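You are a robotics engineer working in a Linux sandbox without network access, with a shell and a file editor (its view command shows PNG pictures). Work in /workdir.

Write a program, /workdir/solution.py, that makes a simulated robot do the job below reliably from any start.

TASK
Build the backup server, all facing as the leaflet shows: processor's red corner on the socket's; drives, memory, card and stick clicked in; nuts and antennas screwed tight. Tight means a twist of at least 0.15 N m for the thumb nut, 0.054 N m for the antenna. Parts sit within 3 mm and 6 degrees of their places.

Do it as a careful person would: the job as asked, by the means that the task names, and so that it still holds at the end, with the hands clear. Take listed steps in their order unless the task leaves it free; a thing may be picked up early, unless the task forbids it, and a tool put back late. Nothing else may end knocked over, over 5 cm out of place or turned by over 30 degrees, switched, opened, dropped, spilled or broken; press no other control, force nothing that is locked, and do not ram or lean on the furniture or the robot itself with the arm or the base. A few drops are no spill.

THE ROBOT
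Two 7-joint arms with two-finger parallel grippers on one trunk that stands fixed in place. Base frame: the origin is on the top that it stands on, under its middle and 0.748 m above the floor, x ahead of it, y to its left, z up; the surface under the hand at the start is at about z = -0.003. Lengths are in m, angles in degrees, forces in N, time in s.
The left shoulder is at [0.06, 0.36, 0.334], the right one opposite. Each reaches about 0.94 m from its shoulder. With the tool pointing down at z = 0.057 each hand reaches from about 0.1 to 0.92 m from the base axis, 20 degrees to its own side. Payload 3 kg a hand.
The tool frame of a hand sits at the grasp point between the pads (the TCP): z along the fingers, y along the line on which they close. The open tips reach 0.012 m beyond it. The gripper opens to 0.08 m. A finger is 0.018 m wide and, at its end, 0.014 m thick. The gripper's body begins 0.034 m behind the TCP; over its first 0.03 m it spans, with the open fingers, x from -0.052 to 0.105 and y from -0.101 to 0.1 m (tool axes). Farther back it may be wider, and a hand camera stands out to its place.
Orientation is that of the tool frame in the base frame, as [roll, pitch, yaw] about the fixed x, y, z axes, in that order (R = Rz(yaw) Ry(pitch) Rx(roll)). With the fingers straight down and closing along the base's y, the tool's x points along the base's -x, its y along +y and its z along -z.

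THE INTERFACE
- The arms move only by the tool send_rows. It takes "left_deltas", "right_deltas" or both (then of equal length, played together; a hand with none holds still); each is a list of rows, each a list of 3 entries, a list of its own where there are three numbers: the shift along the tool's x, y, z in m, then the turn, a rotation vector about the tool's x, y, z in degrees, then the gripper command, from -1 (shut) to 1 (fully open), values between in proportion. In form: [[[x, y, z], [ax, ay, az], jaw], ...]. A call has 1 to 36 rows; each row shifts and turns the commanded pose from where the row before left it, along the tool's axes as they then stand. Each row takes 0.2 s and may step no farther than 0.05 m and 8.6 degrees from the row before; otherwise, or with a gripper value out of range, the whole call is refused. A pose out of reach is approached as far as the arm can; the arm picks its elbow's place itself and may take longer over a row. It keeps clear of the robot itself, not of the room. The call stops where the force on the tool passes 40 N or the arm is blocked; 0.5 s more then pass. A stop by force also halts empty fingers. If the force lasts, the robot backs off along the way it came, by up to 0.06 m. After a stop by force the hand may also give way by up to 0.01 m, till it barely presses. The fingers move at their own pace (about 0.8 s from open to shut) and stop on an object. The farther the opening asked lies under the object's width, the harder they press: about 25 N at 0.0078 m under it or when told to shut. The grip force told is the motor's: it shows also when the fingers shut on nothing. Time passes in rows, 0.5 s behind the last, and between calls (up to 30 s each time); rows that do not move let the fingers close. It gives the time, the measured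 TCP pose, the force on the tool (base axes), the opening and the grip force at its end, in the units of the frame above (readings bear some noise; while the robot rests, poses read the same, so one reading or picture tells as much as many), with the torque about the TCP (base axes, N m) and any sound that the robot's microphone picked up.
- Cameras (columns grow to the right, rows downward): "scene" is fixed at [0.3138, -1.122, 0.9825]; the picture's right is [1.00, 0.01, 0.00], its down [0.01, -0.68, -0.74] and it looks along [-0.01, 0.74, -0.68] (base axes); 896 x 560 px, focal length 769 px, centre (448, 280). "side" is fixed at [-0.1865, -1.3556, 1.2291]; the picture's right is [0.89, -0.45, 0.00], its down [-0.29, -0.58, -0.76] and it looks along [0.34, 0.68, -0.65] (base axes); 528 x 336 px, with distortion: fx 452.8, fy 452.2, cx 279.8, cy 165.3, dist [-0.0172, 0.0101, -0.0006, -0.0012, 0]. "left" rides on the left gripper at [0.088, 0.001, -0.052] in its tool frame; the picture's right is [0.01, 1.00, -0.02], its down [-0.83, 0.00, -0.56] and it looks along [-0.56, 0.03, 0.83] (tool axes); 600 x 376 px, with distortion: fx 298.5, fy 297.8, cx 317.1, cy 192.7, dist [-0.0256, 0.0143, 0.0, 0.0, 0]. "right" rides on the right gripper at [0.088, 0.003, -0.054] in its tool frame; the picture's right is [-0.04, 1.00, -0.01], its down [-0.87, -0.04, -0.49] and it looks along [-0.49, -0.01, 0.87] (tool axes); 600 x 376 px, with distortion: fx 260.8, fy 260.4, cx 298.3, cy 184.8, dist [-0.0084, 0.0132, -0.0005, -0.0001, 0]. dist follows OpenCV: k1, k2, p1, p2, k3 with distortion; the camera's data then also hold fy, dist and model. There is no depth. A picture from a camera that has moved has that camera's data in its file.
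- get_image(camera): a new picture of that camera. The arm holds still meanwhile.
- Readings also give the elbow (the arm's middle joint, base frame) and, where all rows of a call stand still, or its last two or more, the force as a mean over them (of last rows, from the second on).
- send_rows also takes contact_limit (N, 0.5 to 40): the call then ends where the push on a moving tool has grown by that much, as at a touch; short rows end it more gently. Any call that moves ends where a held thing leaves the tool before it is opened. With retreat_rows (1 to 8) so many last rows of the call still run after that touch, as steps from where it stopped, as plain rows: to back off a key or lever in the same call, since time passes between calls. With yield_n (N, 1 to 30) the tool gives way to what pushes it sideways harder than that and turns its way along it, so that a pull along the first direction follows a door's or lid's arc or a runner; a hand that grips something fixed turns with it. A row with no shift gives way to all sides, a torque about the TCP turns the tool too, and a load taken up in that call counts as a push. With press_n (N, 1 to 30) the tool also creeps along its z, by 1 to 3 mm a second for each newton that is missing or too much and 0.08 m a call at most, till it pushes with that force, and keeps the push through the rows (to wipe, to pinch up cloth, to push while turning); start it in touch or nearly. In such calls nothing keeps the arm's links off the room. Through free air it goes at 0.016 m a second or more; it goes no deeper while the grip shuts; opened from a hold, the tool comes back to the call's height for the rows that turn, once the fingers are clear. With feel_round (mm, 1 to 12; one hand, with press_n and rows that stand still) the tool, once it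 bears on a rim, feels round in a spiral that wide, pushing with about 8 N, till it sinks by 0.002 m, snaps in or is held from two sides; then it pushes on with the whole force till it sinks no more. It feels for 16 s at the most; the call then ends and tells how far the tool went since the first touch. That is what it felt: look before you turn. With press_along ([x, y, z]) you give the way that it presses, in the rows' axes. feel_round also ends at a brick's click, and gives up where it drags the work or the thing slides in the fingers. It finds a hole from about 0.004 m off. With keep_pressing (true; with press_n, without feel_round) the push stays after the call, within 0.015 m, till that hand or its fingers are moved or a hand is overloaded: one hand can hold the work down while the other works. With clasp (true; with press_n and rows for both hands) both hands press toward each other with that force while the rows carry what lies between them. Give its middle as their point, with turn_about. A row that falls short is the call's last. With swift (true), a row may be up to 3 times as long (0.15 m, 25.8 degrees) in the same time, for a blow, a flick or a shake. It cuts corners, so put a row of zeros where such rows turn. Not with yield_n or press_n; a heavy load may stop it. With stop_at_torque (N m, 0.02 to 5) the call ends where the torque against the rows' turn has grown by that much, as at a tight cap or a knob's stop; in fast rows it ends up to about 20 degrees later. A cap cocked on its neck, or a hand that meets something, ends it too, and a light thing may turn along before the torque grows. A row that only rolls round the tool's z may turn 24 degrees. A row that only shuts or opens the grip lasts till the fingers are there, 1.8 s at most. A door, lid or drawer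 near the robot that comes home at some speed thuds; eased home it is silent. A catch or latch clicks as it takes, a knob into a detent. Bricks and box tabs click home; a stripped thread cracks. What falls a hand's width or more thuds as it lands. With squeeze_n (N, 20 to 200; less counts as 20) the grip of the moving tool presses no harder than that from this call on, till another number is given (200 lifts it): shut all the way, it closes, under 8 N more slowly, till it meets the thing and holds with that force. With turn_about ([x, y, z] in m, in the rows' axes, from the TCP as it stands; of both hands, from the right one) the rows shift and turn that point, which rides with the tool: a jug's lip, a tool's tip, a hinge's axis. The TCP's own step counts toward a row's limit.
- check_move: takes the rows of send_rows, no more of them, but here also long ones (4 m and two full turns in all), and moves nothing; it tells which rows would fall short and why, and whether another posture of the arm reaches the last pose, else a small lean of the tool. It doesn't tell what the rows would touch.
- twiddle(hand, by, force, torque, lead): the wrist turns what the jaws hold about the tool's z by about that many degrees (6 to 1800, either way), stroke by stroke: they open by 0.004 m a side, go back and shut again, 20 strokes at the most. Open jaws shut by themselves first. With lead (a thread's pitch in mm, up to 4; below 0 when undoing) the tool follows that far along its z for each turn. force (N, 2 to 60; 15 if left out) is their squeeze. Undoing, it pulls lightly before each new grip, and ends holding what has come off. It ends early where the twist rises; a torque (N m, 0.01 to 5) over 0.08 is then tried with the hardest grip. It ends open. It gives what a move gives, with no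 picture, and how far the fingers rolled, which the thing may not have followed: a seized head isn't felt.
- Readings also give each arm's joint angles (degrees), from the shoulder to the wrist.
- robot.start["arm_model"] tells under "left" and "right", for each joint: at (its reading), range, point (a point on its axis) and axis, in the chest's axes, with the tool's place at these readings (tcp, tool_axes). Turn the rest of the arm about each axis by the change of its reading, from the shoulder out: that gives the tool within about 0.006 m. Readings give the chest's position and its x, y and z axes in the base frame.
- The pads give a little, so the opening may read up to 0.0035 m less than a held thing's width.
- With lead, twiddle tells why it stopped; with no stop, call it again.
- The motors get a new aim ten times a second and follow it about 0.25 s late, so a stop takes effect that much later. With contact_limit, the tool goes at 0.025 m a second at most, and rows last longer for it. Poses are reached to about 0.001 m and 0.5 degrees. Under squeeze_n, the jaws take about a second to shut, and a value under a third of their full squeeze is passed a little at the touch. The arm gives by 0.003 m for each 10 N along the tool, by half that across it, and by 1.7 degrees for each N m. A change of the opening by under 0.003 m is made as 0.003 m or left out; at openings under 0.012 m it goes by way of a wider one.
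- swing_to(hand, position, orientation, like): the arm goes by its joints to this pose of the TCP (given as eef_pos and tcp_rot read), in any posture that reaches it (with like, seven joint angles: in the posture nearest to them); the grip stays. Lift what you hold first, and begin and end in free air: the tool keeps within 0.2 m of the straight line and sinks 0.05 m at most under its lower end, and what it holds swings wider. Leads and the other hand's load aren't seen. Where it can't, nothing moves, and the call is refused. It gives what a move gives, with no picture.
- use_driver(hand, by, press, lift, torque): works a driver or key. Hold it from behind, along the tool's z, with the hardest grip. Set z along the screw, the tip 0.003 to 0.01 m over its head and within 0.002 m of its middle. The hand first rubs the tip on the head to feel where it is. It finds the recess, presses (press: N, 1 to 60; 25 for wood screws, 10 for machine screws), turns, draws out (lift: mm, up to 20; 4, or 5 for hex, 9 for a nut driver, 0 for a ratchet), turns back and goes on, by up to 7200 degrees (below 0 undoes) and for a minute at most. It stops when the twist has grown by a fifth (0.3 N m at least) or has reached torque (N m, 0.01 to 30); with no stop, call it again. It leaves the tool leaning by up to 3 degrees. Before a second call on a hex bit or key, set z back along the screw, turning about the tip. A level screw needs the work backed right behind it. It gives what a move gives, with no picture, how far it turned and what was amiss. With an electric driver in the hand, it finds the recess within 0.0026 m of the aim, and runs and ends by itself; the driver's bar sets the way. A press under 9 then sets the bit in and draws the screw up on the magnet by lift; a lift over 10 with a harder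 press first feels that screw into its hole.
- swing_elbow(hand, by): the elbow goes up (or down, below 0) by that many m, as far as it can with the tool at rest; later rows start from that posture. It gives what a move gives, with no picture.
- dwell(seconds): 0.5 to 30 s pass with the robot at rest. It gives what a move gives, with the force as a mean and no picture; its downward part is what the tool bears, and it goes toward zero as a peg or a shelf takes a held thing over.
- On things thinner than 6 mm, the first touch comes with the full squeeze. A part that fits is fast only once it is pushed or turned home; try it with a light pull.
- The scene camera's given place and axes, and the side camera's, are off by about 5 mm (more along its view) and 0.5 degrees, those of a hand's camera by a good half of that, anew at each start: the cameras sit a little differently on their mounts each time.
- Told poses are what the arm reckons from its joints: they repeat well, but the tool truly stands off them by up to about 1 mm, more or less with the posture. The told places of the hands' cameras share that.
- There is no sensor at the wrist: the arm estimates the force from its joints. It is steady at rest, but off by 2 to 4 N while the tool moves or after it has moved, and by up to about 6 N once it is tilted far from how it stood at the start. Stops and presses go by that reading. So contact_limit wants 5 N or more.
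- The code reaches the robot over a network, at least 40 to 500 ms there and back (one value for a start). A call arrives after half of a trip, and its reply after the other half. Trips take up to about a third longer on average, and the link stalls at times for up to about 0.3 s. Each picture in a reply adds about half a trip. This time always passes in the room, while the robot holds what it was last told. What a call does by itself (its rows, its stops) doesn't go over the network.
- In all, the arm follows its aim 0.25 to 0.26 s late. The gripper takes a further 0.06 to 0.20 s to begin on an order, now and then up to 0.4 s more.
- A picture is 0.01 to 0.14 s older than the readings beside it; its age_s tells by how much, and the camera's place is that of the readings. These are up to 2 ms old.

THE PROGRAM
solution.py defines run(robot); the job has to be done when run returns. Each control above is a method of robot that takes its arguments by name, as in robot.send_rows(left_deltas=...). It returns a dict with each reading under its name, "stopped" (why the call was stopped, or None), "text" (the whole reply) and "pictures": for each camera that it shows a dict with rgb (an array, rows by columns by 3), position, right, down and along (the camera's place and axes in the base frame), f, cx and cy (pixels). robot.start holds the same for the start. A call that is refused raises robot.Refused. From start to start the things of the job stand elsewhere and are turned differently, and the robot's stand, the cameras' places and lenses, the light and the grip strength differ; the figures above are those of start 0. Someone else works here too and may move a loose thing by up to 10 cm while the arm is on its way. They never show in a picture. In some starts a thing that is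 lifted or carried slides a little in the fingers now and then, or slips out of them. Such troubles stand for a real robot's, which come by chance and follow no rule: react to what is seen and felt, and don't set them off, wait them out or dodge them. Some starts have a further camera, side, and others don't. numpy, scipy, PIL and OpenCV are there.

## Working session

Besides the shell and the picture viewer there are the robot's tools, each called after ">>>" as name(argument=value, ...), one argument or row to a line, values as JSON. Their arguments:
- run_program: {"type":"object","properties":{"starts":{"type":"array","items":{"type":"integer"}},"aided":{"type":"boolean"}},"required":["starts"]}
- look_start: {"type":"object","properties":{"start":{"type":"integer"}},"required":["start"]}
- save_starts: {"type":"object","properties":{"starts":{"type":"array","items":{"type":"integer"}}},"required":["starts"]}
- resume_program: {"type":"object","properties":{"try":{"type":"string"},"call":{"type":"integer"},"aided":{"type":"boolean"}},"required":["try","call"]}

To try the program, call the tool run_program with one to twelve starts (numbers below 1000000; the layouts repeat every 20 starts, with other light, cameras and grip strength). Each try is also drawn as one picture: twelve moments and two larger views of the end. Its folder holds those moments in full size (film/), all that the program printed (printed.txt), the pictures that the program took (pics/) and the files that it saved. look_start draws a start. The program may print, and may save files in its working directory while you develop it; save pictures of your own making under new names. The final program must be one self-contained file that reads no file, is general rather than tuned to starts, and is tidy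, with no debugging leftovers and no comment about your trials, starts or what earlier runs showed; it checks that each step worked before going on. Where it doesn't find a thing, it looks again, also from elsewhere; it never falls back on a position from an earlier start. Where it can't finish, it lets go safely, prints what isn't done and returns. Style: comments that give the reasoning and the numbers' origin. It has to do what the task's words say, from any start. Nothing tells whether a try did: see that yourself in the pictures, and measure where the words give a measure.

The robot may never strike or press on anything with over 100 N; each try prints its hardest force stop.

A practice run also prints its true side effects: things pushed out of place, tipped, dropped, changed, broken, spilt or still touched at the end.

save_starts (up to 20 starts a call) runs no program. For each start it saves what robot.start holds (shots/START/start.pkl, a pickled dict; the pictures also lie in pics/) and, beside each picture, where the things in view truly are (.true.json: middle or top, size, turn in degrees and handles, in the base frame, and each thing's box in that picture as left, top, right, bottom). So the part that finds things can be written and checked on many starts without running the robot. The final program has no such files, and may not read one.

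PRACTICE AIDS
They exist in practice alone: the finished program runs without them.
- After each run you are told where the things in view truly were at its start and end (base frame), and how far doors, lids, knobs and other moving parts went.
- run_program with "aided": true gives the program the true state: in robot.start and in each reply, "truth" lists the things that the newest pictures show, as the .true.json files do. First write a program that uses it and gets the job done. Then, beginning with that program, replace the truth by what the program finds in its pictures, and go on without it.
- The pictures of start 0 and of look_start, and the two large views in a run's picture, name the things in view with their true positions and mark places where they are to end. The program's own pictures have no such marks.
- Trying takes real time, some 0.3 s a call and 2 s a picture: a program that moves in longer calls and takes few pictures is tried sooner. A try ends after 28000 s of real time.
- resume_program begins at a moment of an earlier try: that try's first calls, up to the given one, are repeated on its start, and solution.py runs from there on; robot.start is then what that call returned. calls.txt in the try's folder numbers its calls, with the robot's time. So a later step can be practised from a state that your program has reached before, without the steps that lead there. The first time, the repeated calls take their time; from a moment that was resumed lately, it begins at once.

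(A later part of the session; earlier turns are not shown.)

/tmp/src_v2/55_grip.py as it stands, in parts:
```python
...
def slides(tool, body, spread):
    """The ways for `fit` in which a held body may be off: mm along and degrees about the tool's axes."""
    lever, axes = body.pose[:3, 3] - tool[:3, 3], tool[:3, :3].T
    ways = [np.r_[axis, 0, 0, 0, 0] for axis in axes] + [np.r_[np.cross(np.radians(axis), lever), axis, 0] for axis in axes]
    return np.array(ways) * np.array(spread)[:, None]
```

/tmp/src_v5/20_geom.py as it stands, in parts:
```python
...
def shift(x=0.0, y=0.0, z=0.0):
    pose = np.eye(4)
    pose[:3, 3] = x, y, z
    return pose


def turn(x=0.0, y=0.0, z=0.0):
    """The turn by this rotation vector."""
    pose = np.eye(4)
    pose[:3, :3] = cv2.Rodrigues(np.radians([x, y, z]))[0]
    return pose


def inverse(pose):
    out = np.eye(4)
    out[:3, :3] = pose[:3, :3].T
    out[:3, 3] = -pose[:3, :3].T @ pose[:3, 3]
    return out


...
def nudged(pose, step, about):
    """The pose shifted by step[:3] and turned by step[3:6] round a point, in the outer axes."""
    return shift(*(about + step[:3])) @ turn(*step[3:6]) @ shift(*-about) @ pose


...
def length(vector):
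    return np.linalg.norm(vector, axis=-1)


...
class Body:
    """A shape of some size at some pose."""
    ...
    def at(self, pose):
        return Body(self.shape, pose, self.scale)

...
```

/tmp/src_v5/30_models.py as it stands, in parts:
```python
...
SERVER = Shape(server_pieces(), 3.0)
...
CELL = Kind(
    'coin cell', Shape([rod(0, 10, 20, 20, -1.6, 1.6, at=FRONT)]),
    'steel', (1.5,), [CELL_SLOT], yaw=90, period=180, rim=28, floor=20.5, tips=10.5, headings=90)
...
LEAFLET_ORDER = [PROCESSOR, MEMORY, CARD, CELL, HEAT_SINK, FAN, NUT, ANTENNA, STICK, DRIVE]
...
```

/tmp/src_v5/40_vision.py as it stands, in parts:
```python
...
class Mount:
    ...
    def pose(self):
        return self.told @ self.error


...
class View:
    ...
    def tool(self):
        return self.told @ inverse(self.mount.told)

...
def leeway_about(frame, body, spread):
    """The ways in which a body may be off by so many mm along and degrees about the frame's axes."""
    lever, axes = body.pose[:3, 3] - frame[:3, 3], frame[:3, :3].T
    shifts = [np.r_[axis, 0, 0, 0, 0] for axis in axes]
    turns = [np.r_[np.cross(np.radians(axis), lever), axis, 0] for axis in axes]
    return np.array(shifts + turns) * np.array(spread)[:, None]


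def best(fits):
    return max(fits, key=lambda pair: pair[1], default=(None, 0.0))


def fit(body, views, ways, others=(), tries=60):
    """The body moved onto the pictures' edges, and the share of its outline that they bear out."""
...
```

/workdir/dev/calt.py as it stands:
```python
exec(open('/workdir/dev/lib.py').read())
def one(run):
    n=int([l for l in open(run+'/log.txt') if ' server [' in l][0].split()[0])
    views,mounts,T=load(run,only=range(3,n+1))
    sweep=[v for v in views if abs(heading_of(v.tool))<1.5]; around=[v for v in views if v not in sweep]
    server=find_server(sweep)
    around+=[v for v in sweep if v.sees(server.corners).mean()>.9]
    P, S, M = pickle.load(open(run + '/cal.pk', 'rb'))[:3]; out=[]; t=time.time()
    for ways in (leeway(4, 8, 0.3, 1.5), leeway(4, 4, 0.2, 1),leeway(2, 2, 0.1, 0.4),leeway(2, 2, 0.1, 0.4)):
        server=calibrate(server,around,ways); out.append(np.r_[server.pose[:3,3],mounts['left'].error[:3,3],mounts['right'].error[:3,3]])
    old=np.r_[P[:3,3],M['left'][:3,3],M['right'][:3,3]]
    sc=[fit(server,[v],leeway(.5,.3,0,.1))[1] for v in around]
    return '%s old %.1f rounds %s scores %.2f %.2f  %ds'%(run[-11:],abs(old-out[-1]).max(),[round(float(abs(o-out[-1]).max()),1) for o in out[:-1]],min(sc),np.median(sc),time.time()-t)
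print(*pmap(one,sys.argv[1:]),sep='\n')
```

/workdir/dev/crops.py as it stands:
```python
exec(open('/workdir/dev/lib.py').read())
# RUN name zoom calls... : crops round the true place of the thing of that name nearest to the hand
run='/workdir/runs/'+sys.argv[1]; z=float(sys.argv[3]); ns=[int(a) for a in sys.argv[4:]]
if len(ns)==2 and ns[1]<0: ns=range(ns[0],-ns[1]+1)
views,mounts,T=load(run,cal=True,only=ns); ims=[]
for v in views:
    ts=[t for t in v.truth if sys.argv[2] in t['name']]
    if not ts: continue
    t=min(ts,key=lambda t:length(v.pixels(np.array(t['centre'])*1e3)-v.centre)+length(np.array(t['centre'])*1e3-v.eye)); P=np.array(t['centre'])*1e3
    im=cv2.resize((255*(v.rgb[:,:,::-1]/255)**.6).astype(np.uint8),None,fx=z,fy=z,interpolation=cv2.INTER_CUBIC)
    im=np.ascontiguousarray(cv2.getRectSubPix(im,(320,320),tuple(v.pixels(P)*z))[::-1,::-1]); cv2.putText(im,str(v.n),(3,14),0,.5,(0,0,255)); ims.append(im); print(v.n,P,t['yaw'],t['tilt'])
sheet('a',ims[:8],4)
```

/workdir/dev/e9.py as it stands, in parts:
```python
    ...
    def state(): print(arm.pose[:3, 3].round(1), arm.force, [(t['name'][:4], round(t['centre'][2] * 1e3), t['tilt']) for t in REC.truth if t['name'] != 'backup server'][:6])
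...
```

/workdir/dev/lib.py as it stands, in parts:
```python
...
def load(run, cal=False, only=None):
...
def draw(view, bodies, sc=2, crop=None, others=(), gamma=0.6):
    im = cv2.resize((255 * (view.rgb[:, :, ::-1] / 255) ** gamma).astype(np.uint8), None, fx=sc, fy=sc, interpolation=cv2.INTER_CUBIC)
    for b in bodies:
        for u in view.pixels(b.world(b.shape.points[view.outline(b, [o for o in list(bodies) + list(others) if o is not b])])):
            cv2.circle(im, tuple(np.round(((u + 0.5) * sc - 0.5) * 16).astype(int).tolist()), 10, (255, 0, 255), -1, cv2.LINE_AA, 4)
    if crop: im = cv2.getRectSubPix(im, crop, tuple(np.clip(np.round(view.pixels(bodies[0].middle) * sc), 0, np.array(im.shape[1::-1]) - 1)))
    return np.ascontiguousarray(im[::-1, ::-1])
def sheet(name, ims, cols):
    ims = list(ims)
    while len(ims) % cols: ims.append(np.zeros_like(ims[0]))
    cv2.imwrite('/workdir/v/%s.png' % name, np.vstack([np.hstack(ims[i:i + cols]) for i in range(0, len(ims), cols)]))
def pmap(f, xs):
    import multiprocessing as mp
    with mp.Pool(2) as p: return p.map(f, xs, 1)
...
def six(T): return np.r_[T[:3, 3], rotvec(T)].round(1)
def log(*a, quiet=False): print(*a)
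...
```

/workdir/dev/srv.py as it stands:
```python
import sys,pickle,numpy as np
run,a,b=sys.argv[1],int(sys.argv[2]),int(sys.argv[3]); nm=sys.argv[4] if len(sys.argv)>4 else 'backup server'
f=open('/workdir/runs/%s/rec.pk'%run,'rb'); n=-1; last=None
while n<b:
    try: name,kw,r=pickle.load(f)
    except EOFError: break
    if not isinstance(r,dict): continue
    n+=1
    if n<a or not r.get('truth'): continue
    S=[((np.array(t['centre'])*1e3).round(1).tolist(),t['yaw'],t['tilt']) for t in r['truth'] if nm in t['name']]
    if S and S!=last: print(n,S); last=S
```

View /workdir/v/a.png

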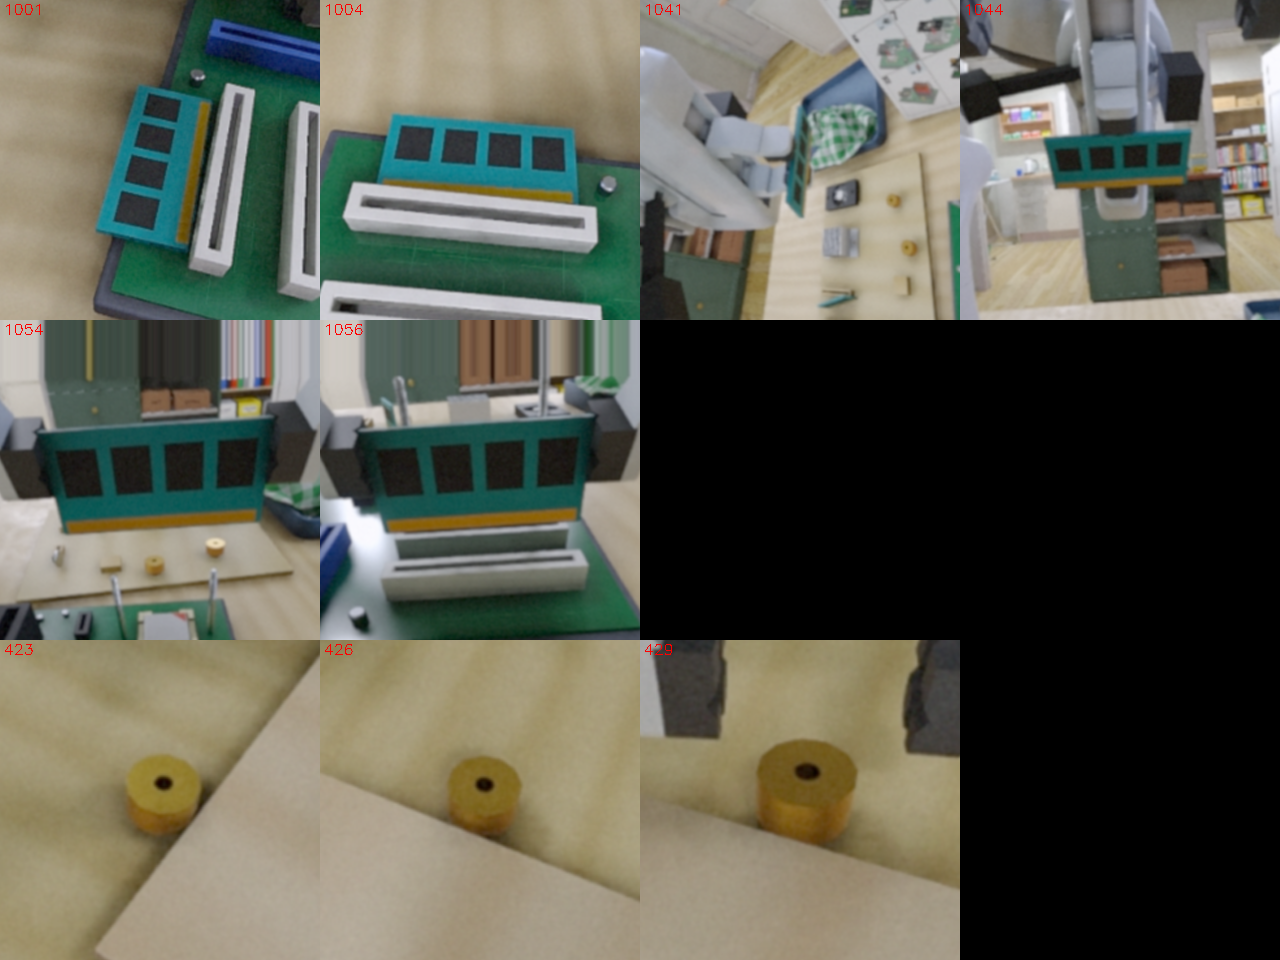

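```bash
cd /workdir
cat > dev/heldset.py <<'E'
exec(open('/workdir/dev/lib.py').read())
import re
def one(run):
    lines=[l for l in open(run+'/log.txt') if re.match(r'~?\d+ +server [12] ',l)]
    ns={int(l.split()[0].strip('~')):np.array(l.split('[')[1].split(']')[0].split(),float) for l in lines}
    views,mounts,T=load(run,cal=True,only=set(ns)); S=load.server; out=[]; z=S.pose[2,3]
    for v in views:
        ts=[t for t in v.truth if any(k.name==t['name'] for k in LEAFLET_ORDER)]
        t=min(ts,key=lambda t:length(np.array(t['centre'])*1e3-v.tool[:3,3]))
        if v.state[v.hand+'_grasp_force']>12 and length(np.array(t['centre'])*1e3-v.tool[:3,3])<70:
            k=[k for k in LEAFLET_ORDER if k.name==t['name']][0]; C=np.array(t['centre'])*1e3
            cands=[Body(k.shape,S.pose@shift(*np.r_[p,0]*S.scale)@shift(z=h)@turn(z=k.yaw),S.scale) for p in k.places for h in (155,k.rim*S.scale+16)]
            b=min(cands,key=lambda b:length(b.middle-C))
            if length(b.middle-C)<17:
                v.truth=v.state=None; v.rgb=v.rgb.astype(np.float16)
                out.append((run[-11:],k.name,b.pose,b.scale,v,C,t['tilt'],S.pose))
        d=ns[v.n]; P=S.pose@shift(*d[:2])@turn(z=d[5]); P[2,3]=z; S=S.at(P)
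    return out
D=sum(pmap(one,glob.glob('/workdir/runs/027_*')+glob.glob('/workdir/runs/033_*')),[])
pickle.dump(D,open('/tmp/held.pk','wb')); print(len(D))
E
time python3 dev/heldset.py; ls -la /tmp/held.pk; cat src/20_geom.py
```

```text
# ---------------------------------------------------------------------------------------------
# Poses (4 x 4, millimetres and degrees) and shapes
# ---------------------------------------------------------------------------------------------

UP = np.array([0.0, 0.0, 1.0])


def shift(x=0.0, y=0.0, z=0.0):
    pose = np.eye(4)
    pose[:3, 3] = x, y, z
    return pose


def turn(x=0.0, y=0.0, z=0.0):
    """The turn by this rotation vector."""
    pose = np.eye(4)
    pose[:3, :3] = cv2.Rodrigues(np.radians([x, y, z]))[0]
    return pose


def inverse(pose):
    out = np.eye(4)
    out[:3, :3] = pose[:3, :3].T
    out[:3, 3] = -pose[:3, :3].T @ pose[:3, 3]
    return out


def apply(pose, points):
    return np.asarray(points, float) @ pose[:3, :3].T + pose[:3, 3]


def rotvec(pose):
    return Rotation.from_matrix(pose[:3, :3]).as_rotvec(degrees=True)


def nudged(pose, step, about):
    """The pose shifted by step[:3] and turned by step[3:6] round a point, in the outer axes."""
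    return shift(*(about + step[:3])) @ turn(*step[3:6]) @ shift(*-about) @ pose


def apart(one, other):
    """The distance and the angle between two poses."""
    step = inverse(one) @ other
    return np.array([length(step[:3, 3]), length(rotvec(step))])


def yaw_of(pose):
    return np.degrees(np.arctan2(pose[1, 0], pose[0, 0]))


def lean_of(pose):
    return np.degrees(np.arccos(np.clip(pose[2, 2], -1, 1)))


def wrap(angle, period=360.0):
    return (angle + period / 2) % period - period / 2


def length(vector):
    return np.linalg.norm(vector, axis=-1)


def unit(vector):
    return vector / (length(vector)[..., None] + 1e-12)


def oblong(x, y, dx, dy, z):
    return np.array([[x + a * dx / 2, y + b * dy / 2, z] for a, b in ((-1, -1), (1, -1), (1, 1), (-1, 1))])


def ring(x, y, diameter, z, corners=24):
    angle = np.arange(corners) * 2 * np.pi / corners
    return np.c_[x + diameter / 2 * np.cos(angle), y + diameter / 2 * np.sin(angle), np.full(corners, z)]


class Piece:
    """A convex prism between two loops, or (without the lower loop) a flat mark on a face.

    `edges` names those that show well in a picture: t(op), s(ides), b(ottom).
    """

    def __init__(self, lower, upper, edges='tsb', at=np.eye(4)):
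        self.upper = apply(at, upper)
        self.lower = None if lower is None else apply(at, lower)
        self.edges = edges
        self.normal = at[:3, 2]
        self.round = len(upper) > 8
        if lower is not None:
            self.sides = unit(np.cross(np.roll(self.lower, -1, 0) - self.lower, self.upper - self.lower))

    def lines(self):
        """Each edge as (start, end, normal of one face, of the other, whether it is a crease)."""
        count = len(self.upper)
        for i in range(count):
            j = (i + 1) % count
            side = self.normal if self.lower is None else self.sides[i]
            if 't' in self.edges:
                yield self.upper[i], self.upper[j], self.normal, side, True
            if self.lower is not None and 'b' in self.edges:
                yield self.lower[i], self.lower[j], -self.normal, side, True
            if self.lower is not None and 's' in self.edges:
                yield self.lower[i], self.upper[i], self.sides[i - 1], side, not self.round

    def frame(self):
        """Points at most 6 mm apart on all edges: two convex pieces cannot meet between them."""
        lower, upper = (loop[::3 if self.round else 1] for loop in (self.lower, self.upper))
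        ends = zip(np.vstack([lower, upper, lower]), np.vstack([np.roll(lower, 1, 0), np.roll(upper, 1, 0), upper]))
        return np.vstack([np.linspace(a, b, int(length(b - a) / 6) + 1, endpoint=False) for a, b in ends])

    def planes(self):
        """Rows (n, d) with n . x < d inside; a third of a round piece's sides is enough for that."""
        pick = slice(None, None, 3 if self.round else 1)
        normals = np.vstack([self.normal, -self.normal, self.sides[pick]])
        points = np.vstack([self.upper[0], self.lower[0], self.lower[pick]])
        return np.c_[normals, (normals * points).sum(1)]


def block(x, y, dx, dy, z0, z1, *more, **named):
    return Piece(oblong(x, y, dx, dy, z0), oblong(x, y, dx, dy, z1), *more, **named)


def rod(x, y, d0, d1, z0, z1, *more, **named):
    return Piece(ring(x, y, d0, z0), ring(x, y, d1, z1), *more, **named)


def mark(loop, *more, **named):
    return Piece(None, loop, *more, **named)


class Shape:
    """Pieces, with points along their edges to look for in pictures."""

    def __init__(self, pieces, spacing=2.0):
        self.pieces = pieces
        rows = []
        for a, b, one, other, crease in (line for piece in pieces for line in piece.lines()):
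            count = max(1, round(length(b - a) / spacing))
            for part in (np.arange(count) + 1) / (count + 1):
                rows.append(np.r_[a + (b - a) * part, unit(b - a), one, other, crease, length(b - a) / count])
        rows = np.array(rows).reshape(-1, 14)
        self.points, self.along, self.one, self.other = (rows[:, i:i + 3] for i in (0, 3, 6, 9))
        self.crease, self.share = rows[:, 12] > 0, rows[:, 13]
        planes = [piece.planes() for piece in pieces if piece.lower is not None]
        self.planes = np.vstack(planes)
        self.first = np.cumsum([0] + [len(p) for p in planes[:-1]])
        self.corners = np.vstack([loop for p in pieces if p.lower is not None for loop in (p.lower, p.upper)])
        self.frame = np.vstack([piece.frame() for piece in pieces if piece.lower is not None])
        self.low, self.high = self.corners.min(0), self.corners.max(0)
        self.middle, self.radius = (self.low + self.high) / 2, length(self.high - self.low) / 2

    def distance(self, points):
        """How far each point is outside; beside an edge it is somewhat farther than that."""
        outside = points @ self.planes[:, :3].T - self.planes[:, 3]
        return np.maximum.reduceat(outside, self.first, axis=-1).min(-1)

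    def hides(self, points, eye):
        """Whether a piece lies between each point and the eye (all in the shape's frame)."""
        outside = points @ self.planes[:, :3].T - self.planes[:, 3]
        closing = outside - (self.planes[:, :3] @ eye - self.planes[:, 3])
        crossing = outside / np.where(np.abs(closing) < 1e-9, 1e-9, closing)
        enters = np.maximum.reduceat(np.where(closing > -1e-9, crossing, 0), self.first, axis=1)
        leaves = np.minimum.reduceat(np.where(closing > -1e-9, 1, crossing), self.first, axis=1)
        return (np.maximum(enters, 0) < np.minimum(leaves, 1)).any(1)


class Body:
    """A shape of some size at some pose."""

    def __init__(self, shape, pose, scale=1.0):
        self.shape, self.pose, self.scale = shape, pose, scale

    def at(self, pose):
        return Body(self.shape, pose, self.scale)

    def spun(self, angle, axis=UP):
        """The body turned round its middle."""
        return self.at(nudged(self.pose, np.r_[0, 0, 0, angle * axis], self.middle))

    def world(self, points):
        return apply(self.pose, np.asarray(points, float) * self.scale)

    def local(self, points):
        return apply(inverse(self.pose), points) / self.scale

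    @property
    def middle(self):
        return self.world(self.shape.middle)

    @property
    def corners(self):
        return self.world(self.shape.corners)

    @property
    def bottom(self):
        return self.corners[:, 2].min()

    def hides(self, points, eye):
        return self.shape.hides(self.local(points), self.local(eye))

    def distance(self, points):
        return self.shape.distance(self.local(points)) * self.scale

    def gap(self, other):
        """The free room between two bodies; beyond 30 mm only roughly."""
        rough = length(self.middle - other.middle) - self.shape.radius * self.scale - other.shape.radius * other.scale
        if rough > 30:
            return rough
        return min(a.distance(b.world(b.shape.frame)).min() for a, b in ((self, other), (other, self)))multiprocessing.pool.RemoteTraceback: 
"""
Traceback (most recent call last):
  File "/workdir/dev/heldset.py", line 9, in one
    t=min(ts,key=lambda t:length(np.array(t['centre'])*1e3-v.tool[:3,3]))
ValueError: min() iterable argument is empty
"""

The above exception was the direct cause of the following exception:

Traceback (most recent call last):
  File "/workdir/dev/heldset.py", line 19, in <module>
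    D=sum(pmap(one,glob.glob('/workdir/runs/027_*')+glob.glob('/workdir/runs/033_*')),[])
          ~~~~^^^^^^^^^^^^^^^^^^^^^^^^^^^^^^^^^^^^^^^^^^^^^^^^^^^^^^^^^^^^^^^^^^^^^^^
  File "<string>", line 47, in pmap
ValueError: min() iterable argument is empty

real	0m16.584s
user	0m28.236s
sys	0m2.135s
ls: cannot access '/tmp/held.pk': No such file or directory
```

```bash
cd /workdir && sed -i 's/^        t=min(ts,key=lambda t:length(np.array(t\[.centre.\])\*1e3-v.tool/        if not ts: continue\n&/' dev/heldset.py && time python3 dev/heldset.py; ls -la /tmp/held.pk; free -g | head -2
cat > dev/heldv.py <<'E'
exec(open('/workdir/dev/lib.py').read())
D=pickle.load(open('/tmp/held.pk','rb')); K={k.name:k for k in LEAFLET_ORDER}; seen={}; ims=[]
for run,nm,P,S,v,C,tilt,SP in D[::-1]:
    face=abs(v.tool[:3,1]@P[:3,1])>.7; key=nm,face and not K[nm].tight, nm=='network card' and (v.eye-C)@P[:3,1]>0 and not face
    if key in seen or P[2,3]>120: continue
    seen[key]=1; v.rgb=np.float32(v.rgb); im=draw(v,[Body(K[nm].shape,P,S)],1,(256,300)); ims.append(im)
sheet('a',ims,5)
E
python3 dev/heldv.py
```

```text
384
-rw-r--r-- 1 agent agent 606879649 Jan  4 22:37 /tmp/held.pk
               total        used        free      shared  buff/cache   available
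Mem:               3           0           2           0           1           3
real	0m16.677s
user	0m28.240s
sys	0m2.643s
```

View /workdir/v/a.png

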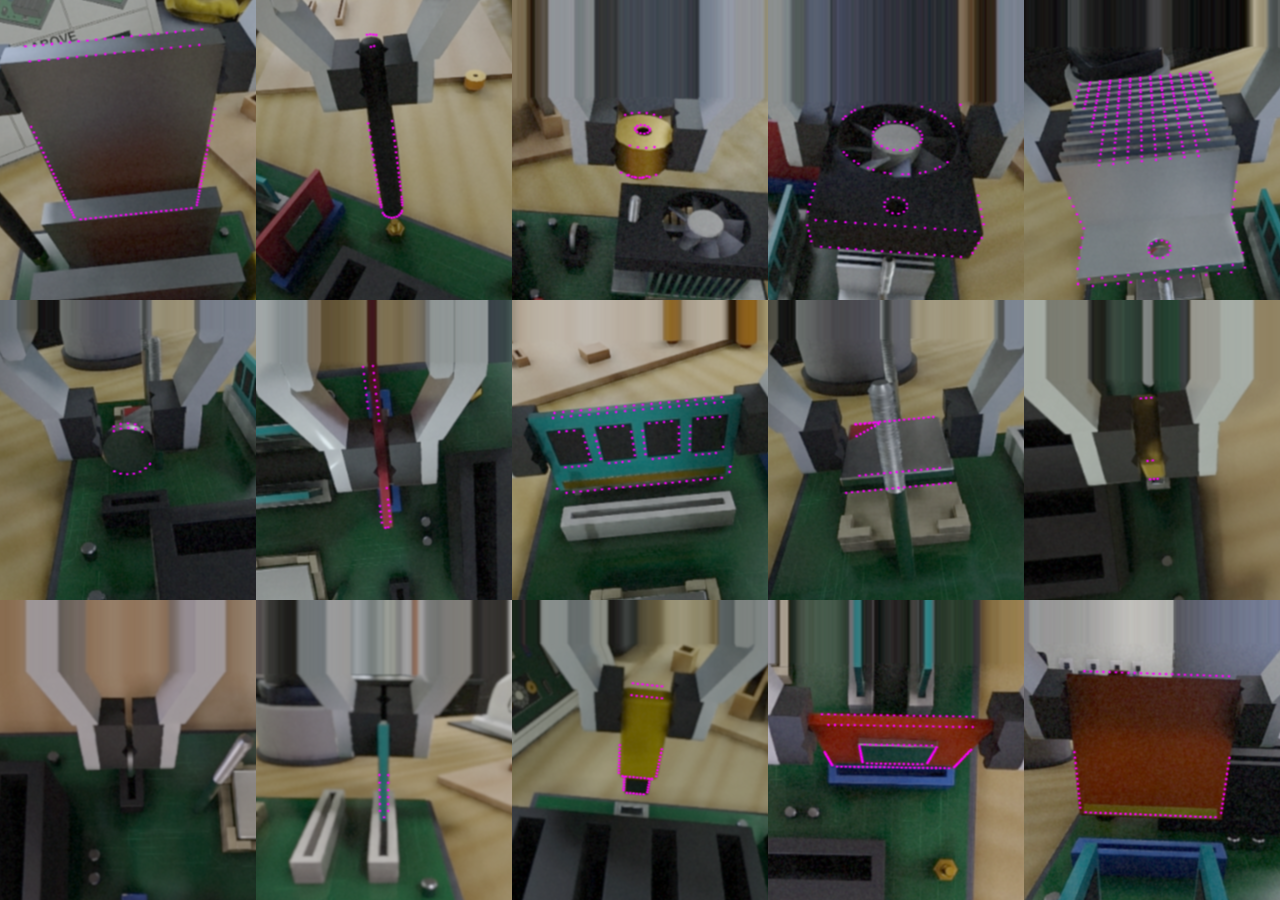

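```bash
cd /workdir && cat > dev/heldt.py <<'E'
exec(open('/workdir/dev/lib.py').read())
D=pickle.load(open('/tmp/held.pk','rb')); K={k.name:k for k in LEAFLET_ORDER}
def meas(body,v,others):
    tool=v.tool
    still=fit(body,[v],leeway_about(tool,body,(0.4,0.4,0.4,0.3,0.4,0.3)),others,20)
    slid=best(fit(b,[v],leeway_about(tool,b,(1.2,0.4,2,0.3,5,0.3)),others,150) for b in [body.at(shift(z=-d)@body.pose) for d in (1,5,9,13)])
    return still,slid
def one(i):
    run,nm,P,S,v,C,tilt,SP=D[i]; import copy; v=copy.copy(v); v.rgb=np.float32(v.rgb); k=K[nm]
    face=abs(v.tool[:3,1]@P[:3,1])>.7 and (k.clicks or k is CELL); b=Body(k.shape,P,S); others=[Body(SERVER,SP,S)]
    t=time.time(); still,slid=meas(b,v,others); t=time.time()-t
    ref=best([(still[0],still[1]+.05),slid])[0]; rng=np.random.default_rng(i)
    wrong=ref.at(shift(z=rng.choice([1,3,5,8,14]))@nudged(ref.pose,np.r_[v.tool[:3,0]*rng.normal()*.7,v.tool[:3,1]*rng.uniform(-8,8)],v.tool[:3,3]))
    s2,l2=meas(wrong,v,others)
    return run,v.n,nm,face,P[2,3]>120,still[1],slid[1],six(inverse(b.pose)@slid[0].pose),length(C-b.middle),tilt,s2[1],l2[1],six(inverse(ref.pose)@l2[0].pose),t
R=pmap(one,range(len(D))); pickle.dump(R,open('/tmp/heldr.pk','wb'))
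for key in sorted({r[2:5] for r in R}):
    X=[r for r in R if r[2:5]==key and r[8]<3 and r[9]<3]
    if not X: continue
    g=np.array([r[6]-r[5] for r in X]); d=np.array([length(r[7][:2]) for r in X]); g2=np.array([r[11]-r[10] for r in X]); e=np.array([length(r[12][:2]) for r in X])
    print(key[0][-6:],'face'*int(key[1]),'hi' if key[2] else 'lo',len(X),'still %.2f/%.2f gain %.2f/%.2f shift %.1f/%.1f | gain %.2f/%.2f err %.1f/%.1f/%.1f'%(np.median([r[5] for r in X]),min(r[5] for r in X),np.median(g),g.max(),np.median(d),d.max(),np.median(g2),g2.min(),np.median(e),np.percentile(e,85),e.max()))
print(np.mean([r[-1] for r in R]))
for r in R:
    if r[8]>=3 or r[9]>=3 and r[2]!='coin cell': print(r[0],r[1],r[2][-6:],'face'*int(r[3]),'%.2f %.2f'%r[5:7],r[7],round(r[8]),r[9])
E
time python3 dev/heldt.py
```

```text
ntenna  lo 11 still 0.51/0.38 gain 0.03/0.09 shift 0.9/2.0 | gain 0.14/-0.03 err 0.2/1.7/15.7
ntenna  hi 11 still 0.56/0.48 gain 0.00/0.10 shift 1.3/3.8 | gain 0.22/-0.01 err 0.4/1.3/1.7
 stick  lo 3 still 0.60/0.59 gain 0.11/0.11 shift 0.8/0.9 | gain 0.18/0.14 err 0.2/0.3/0.3
 stick  hi 3 still 0.61/0.61 gain 0.03/0.14 shift 0.5/1.9 | gain 0.39/0.00 err 0.2/0.4/0.5
 stick face lo 7 still 0.42/0.29 gain 0.08/0.18 shift 1.5/5.0 | gain 0.20/0.02 err 1.8/4.6/9.7
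 stick face hi 7 still 0.44/0.29 gain 0.09/0.16 shift 1.6/8.7 | gain 0.09/0.02 err 2.1/4.4/5.8
n cell  lo 2 still 0.29/0.29 gain 0.18/0.23 shift 3.0/3.4 | gain 0.10/0.10 err 0.5/0.6/0.7
n cell  hi 2 still 0.47/0.45 gain 0.07/0.10 shift 3.0/3.3 | gain 0.28/0.09 err 1.3/2.1/2.4
n cell face lo 10 still 0.00/0.00 gain 0.22/0.48 shift 0.9/5.7 | gain 0.15/0.00 err 3.1/7.5/9.1
n cell face hi 10 still 0.00/0.00 gain 0.03/0.11 shift 1.1/3.0 | gain 0.03/-0.00 err 1.8/2.9/6.4
ng fan  lo 11 still 0.56/0.45 gain 0.00/0.12 shift 0.7/1.3 | gain 0.28/-0.00 err 0.0/0.0/0.1
ng fan  hi 11 still 0.57/0.50 gain 0.00/0.05 shift 0.7/1.1 | gain 0.35/0.00 err 0.0/0.1/0.1
 drive  lo 37 still 0.62/0.43 gain 0.00/0.26 shift 1.0/3.3 | gain 0.33/0.01 err 0.0/0.4/3.8
 drive  hi 37 still 0.68/0.46 gain 0.00/0.01 shift 0.9/2.8 | gain 0.33/0.01 err 0.0/0.0/0.8
t sink  lo 12 still 0.75/0.55 gain -0.00/0.00 shift 0.5/0.9 | gain 0.42/0.20 err 0.0/0.2/3.7
t sink  hi 12 still 0.73/0.55 gain 0.00/0.03 shift 0.6/1.8 | gain 0.38/0.11 err 0.1/0.2/0.4
module  lo 25 still 0.75/0.57 gain 0.02/0.11 shift 0.9/1.7 | gain 0.40/0.01 err 0.1/0.3/0.6
module  hi 26 still 0.80/0.52 gain 0.01/0.33 shift 0.7/2.4 | gain 0.42/-0.00 err 0.2/0.3/0.6
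module face lo 2 still 0.51/0.45 gain 0.04/0.08 shift 0.6/0.8 | gain 0.13/0.03 err 0.8/0.8/0.8
module face hi 2 still 0.46/0.43 gain 0.07/0.07 shift 2.0/2.6 | gain 0.06/0.04 err 0.6/0.7/0.7
k card  lo 2 still 0.66/0.64 gain 0.07/0.12 shift 0.3/0.4 | gain 0.21/0.14 err 0.4/0.7/0.8
k card  hi 2 still 0.69/0.57 gain 0.06/0.10 shift 1.0/1.1 | gain 0.42/0.17 err 0.1/0.1/0.1
k card face lo 10 still 0.50/0.28 gain 0.00/0.05 shift 3.3/6.3 | gain 0.05/-0.02 err 2.3/5.2/5.9
k card face hi 11 still 0.52/0.22 gain 0.06/0.34 shift 2.8/11.5 | gain 0.04/-0.01 err 1.9/4.7/13.1
cessor  lo 13 still 0.66/0.50 gain 0.10/0.27 shift 1.9/4.7 | gain 0.56/0.29 err 1.0/1.7/2.1
cessor  hi 15 still 0.67/0.45 gain 0.08/0.30 shift 2.9/4.4 | gain 0.43/0.05 err 0.5/1.5/2.5
mb nut  lo 23 still 0.62/0.49 gain 0.01/0.13 shift 0.8/3.5 | gain 0.51/0.05 err 0.4/0.7/3.0
mb nut  hi 22 still 0.62/0.35 gain 0.01/0.14 shift 0.8/2.3 | gain 0.49/0.00 err 0.3/0.8/3.0
0.038470582415660225
027_start72 199 module  0.40 0.86 [-0.5 -0.6 -2.6 -1.  -0.2 -0.1] 4 0
027_start72 201 module  0.82 0.82 [-1.  -0.2 -2.1 -1.  -0.2 -0.3] 3 0
027_start72 406 t sink  0.45 0.71 [ 0.8  1.  -0.4  1.4 -4.9  0.6] 1 5
027_start72 408 t sink  0.45 0.70 [ 1.7  0.4  0.1  1.4 -4.9  0.6] 1 5
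027_start72 443 t sink  0.42 0.70 [ 0.8  0.5  0.2  1.3 -5.   0.5] 1 5
027_start72 445 t sink  0.42 0.71 [ 1.3  1.1 -0.1  1.2 -5.   0.7] 1 5
027_start72 480 t sink  0.34 0.64 [-2.3  0.3 -2.7  1.1 -2.8  0.3] 2 5
027_start72 482 t sink  0.45 0.72 [ 1.1  1.1 -0.5  1.  -5.1  0.5] 1 5
027_start72 517 t sink  0.31 0.64 [-1.8  0.2 -1.8  1.2 -3.   0.4] 1 6
027_start72 519 t sink  0.35 0.64 [-1.8 -0.1 -2.4  1.2 -3.   0.4] 1 5
027_start72 558 ng fan  0.15 0.65 [-1.3  0.3 -8.  -0.1  1.1  0. ] 7 1
027_start72 560 ng fan  0.15 0.66 [-0.6  0.5 -7.3  0.   0.7 -0. ] 7 1
027_start72 680 mb nut  0.23 0.22 [-1.1 -0.9  0.7 -2.5  1.5 -0. ] 4 0
027_start76 816 ntenna  0.03 0.15 [-7.8 11.  -0.8  6.9  4.5  0. ] 15 0
027_start76 818 ntenna  0.02 0.12 [-9.8 14.4 -0.5  9.2  5.8 -0. ] 15 0
027_start76 958  stick face 0.00 0.00 [ 0. -0. -1.  0.  0.  0.] 13 0
027_start76 960  stick face 0.00 0.00 [ 0. -0. -1.  0.  0.  0.] 13 0
027_start76 988  drive  0.22 0.26 [-0.9  1.8 -3.5  0.2  0.4 -0.2] 15 0
027_start76 990  drive  0.23 0.25 [-0.4  1.6 -3.7  0.2  0.1  0.5] 15 0
027_start76 1116  drive  0.14 0.38 [ 0.9 10.9  0.6  6.1 -0.1  0.6] 15 1
027_start76 1118  drive  0.45 0.47 [-0.1 -2.9  0.8 -0.5 -0.   0.2] 14 1
027_start71 1001  drive  0.47 0.47 [ 0.5 -1.6  0.5 -0.3 -0.1  0.2] 3 0
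027_start71 1003  drive  0.47 0.48 [ 0.3 -1.1 -0.1 -0.2 -0.3 -0. ] 5 0
027_start71 1065  drive  0.46 0.46 [-0.5 -2.8  0.4 -0.7  0.3  0.2] 6 0
027_start71 1067  drive  0.44 0.46 [-0.2 -2.5 -0.8 -0.6  0.3 -0. ] 5 0
033_start95 1629  stick face 0.26 0.52 [-2.7 -0.4 -0.5 -0.1  2.   0. ] 2 3
033_start95 1631  stick face 0.37 0.49 [-1.6  0.8 -3.1  0.2  2.7 -0.1] 1 3
033_start95 1779  drive  0.52 0.52 [ 0.9 -0.6  1.  -0.9 -0.3  0.2] 1 179
033_start95 1781  drive  0.52 0.52 [ 0.8 -0.5  0.7 -0.8 -0.3 -0. ] 2 179
033_start95 1836  drive  0.62 0.87 [-0.5  0.4  4.   0.2  0.   0.1] 4 180
033_start95 1838  drive  0.84 0.84 [ 0.4  1.  -1.2  0.4 -0.3  0.2] 5 179
033_start81 1942 k card face 0.56 0.62 [-4.4 -0.1 -0.5  0.   4.2 -0.2] 3 2
033_start89 155 module  0.22 0.84 [ -0.1   1.5 -12.4   2.1  -0.1   0.5] 13 0
033_start89 157 module  0.26 0.81 [ -0.4   1.2 -12.7   2.   -0.1   0.2] 13 0
033_start89 165 module  0.25 0.82 [  0.1  -0.3 -12.1  -0.4  -0.    0.1] 12 2
033_start89 167 module  0.27 0.83 [  0.2   0.1 -12.2  -0.7  -0.1   0.3] 13 2
033_start92 231 k card face 0.33 0.52 [ 8.9  0.8 -4.   0.7 -8.1  0.5] 3 2
033_start92 805  stick face 0.33 0.39 [ 5.7  0.3  2.3 -0.  -6.4  0.1] 3 1
033_start91 121 cessor  0.20 0.26 [-2.1 -0.   0.9 -0.2  5.6 -0.2] 3 16
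033_start91 123 cessor  0.14 0.25 [  6.6  -0.2 -16.5  -0.1  -8.2   0. ] 2 16
033_start91 153 module face 0.53 0.58 [-0.6 -0.1 -0.9 -0.   1.  -0. ] 5 8
033_start91 155 module face 0.51 0.68 [  0.8  -0.1 -12.9   0.1  -0.8  -0. ] 6 8
033_start88 124 cessor  0.51 0.65 [ 0.9  0.5  1.4  0.2 -5.2 -0. ] 3 4
033_start88 1092 module  0.62 0.83 [-2.  -3.2 -0.7 -1.8 -0.1 -0.2] 4 0
033_start88 1094 module  0.50 0.79 [-2.  -4.1 -0.7 -3.  -0.1 -0.1] 4 0
real	0m15.542s
user	0m29.577s
sys	0m0.371s
```

```bash
cd /workdir && cat dev/ed.py dev/drop.py; grep -n "faced\|front_shown\|\.front" src/*.py | cut -c1-110
```

```text
def sub(f, a, b, n=1):
    f = '/workdir/' + (f if '/' in f else 'src/' + [x for x in __import__('os').listdir('/workdir/src') if x.startswith(f)][0])
    s = open(f).read(); assert s.count(a) >= 1, (f, a); assert n == 0 or s.count(a) == 1, ('many', a); open(f, 'w').write(s.replace(a, b))
def between(f, a, b, new):
    f = '/workdir/src/' + [x for x in __import__('os').listdir('/workdir/src') if x.startswith(f)][0]
    s = open(f).read(); i = s.index(a); j = s.index(b, i) if b else len(s); open(f, 'w').write(s[:i] + new + s[j:])
RNG = np.random.default_rng(int(_time.time()))
_bring = Job.bring
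def bring_(job, rim):
    g = job.grip; a = g.arm
    if not getattr(g.part, 'dropped', 0) and RNG.random() < 0.8:
        g.part.dropped = 1
        top = job.over_seat(CLEAR_HEIGHT - g.seat[2, 3]); way = job.way(a, a.aim, top, g) + [job.over_seat(rim + 16)]
        poses = [p for x, y in zip([a.aim] + way, way) for p in line(x, y, 30)]
        k = RNG.integers(1, len(poses) + 1); poses = (poses + poses[-1:] * 3)[:k + 2]
        if len(poses) > 8: a.follow(poses[:-6], 30); poses = poses[-6:]
        rows, aim = a.rows([p for x, y in zip([a.aim] + poses, poses) for p in line(x, y, 40)], a.aim)
        for r in rows[-2:]: r[2] = min(2 * (g.width + 14) / WIDEST - 1, 1)
        a.call('send_rows', **{a.name + '_deltas': rows}); a.aim = a.pose; a.set_jaws(0)
        log('  DROP', g.part.kind.name, a.pose[:3, 3].round())
        raise Trouble('the held thing left the tool (test)')
    _bring(job, rim)
Job.bring = bring_
Job.run_down = lambda *a: None
Job.tighten = lambda *a: True
src/45_find.py:138:def front_shown(kind, body, views, others):
src/45_find.py:149:                          for spots in map(body.world, kind.front))
src/45_find.py:155:def faced(kind, body, views, others):
src/45_find.py:157:    if not kind.front:
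src/45_find.py:160:    faced.note = [round(float(front_shown(kind, one, views, others)), 2) for one in turned]
src/45_find.py:161:    return max(turned, key=lambda one: front_shown(kind, one, views, others))
src/45_find.py:249:            credit *= 0.6 + 0.4 * ramp(front_shown(kind, body, views, known), -0.3, 0.1)
src/45_find.py:277:            body, score = best(self.measure(faced(kind, body.spun(yaw), views, known), view
src/45_find.py:299:                    part.body = faced(kind, body, views, known)
src/60_job.py:175:                front_shown(kind, body, views, others) - front_shown(kind, body.spun(180), v
src/60_job.py:178:        poses = [arm.viewpoint(body.world(kind.front[0]).mean(0), distance, yaw_of(body.pose
src/60_job.py:213:        (body, score), enough = scene.measure(faced(kind, before, views, others), views, oth
src/60_job.py:228:        return faced(kind, body.at(body.pose @ turn(z=angle - wrap(angle, alike))), views, o
src/60_job.py:242:        log('  located', len(views), six(inverse(before.pose) @ part.body.pose), *self.note,
src/60_job.py:581:        starts = [body if 'snap' in grip.arm.heard else faced(kind, body, views, others) for
```

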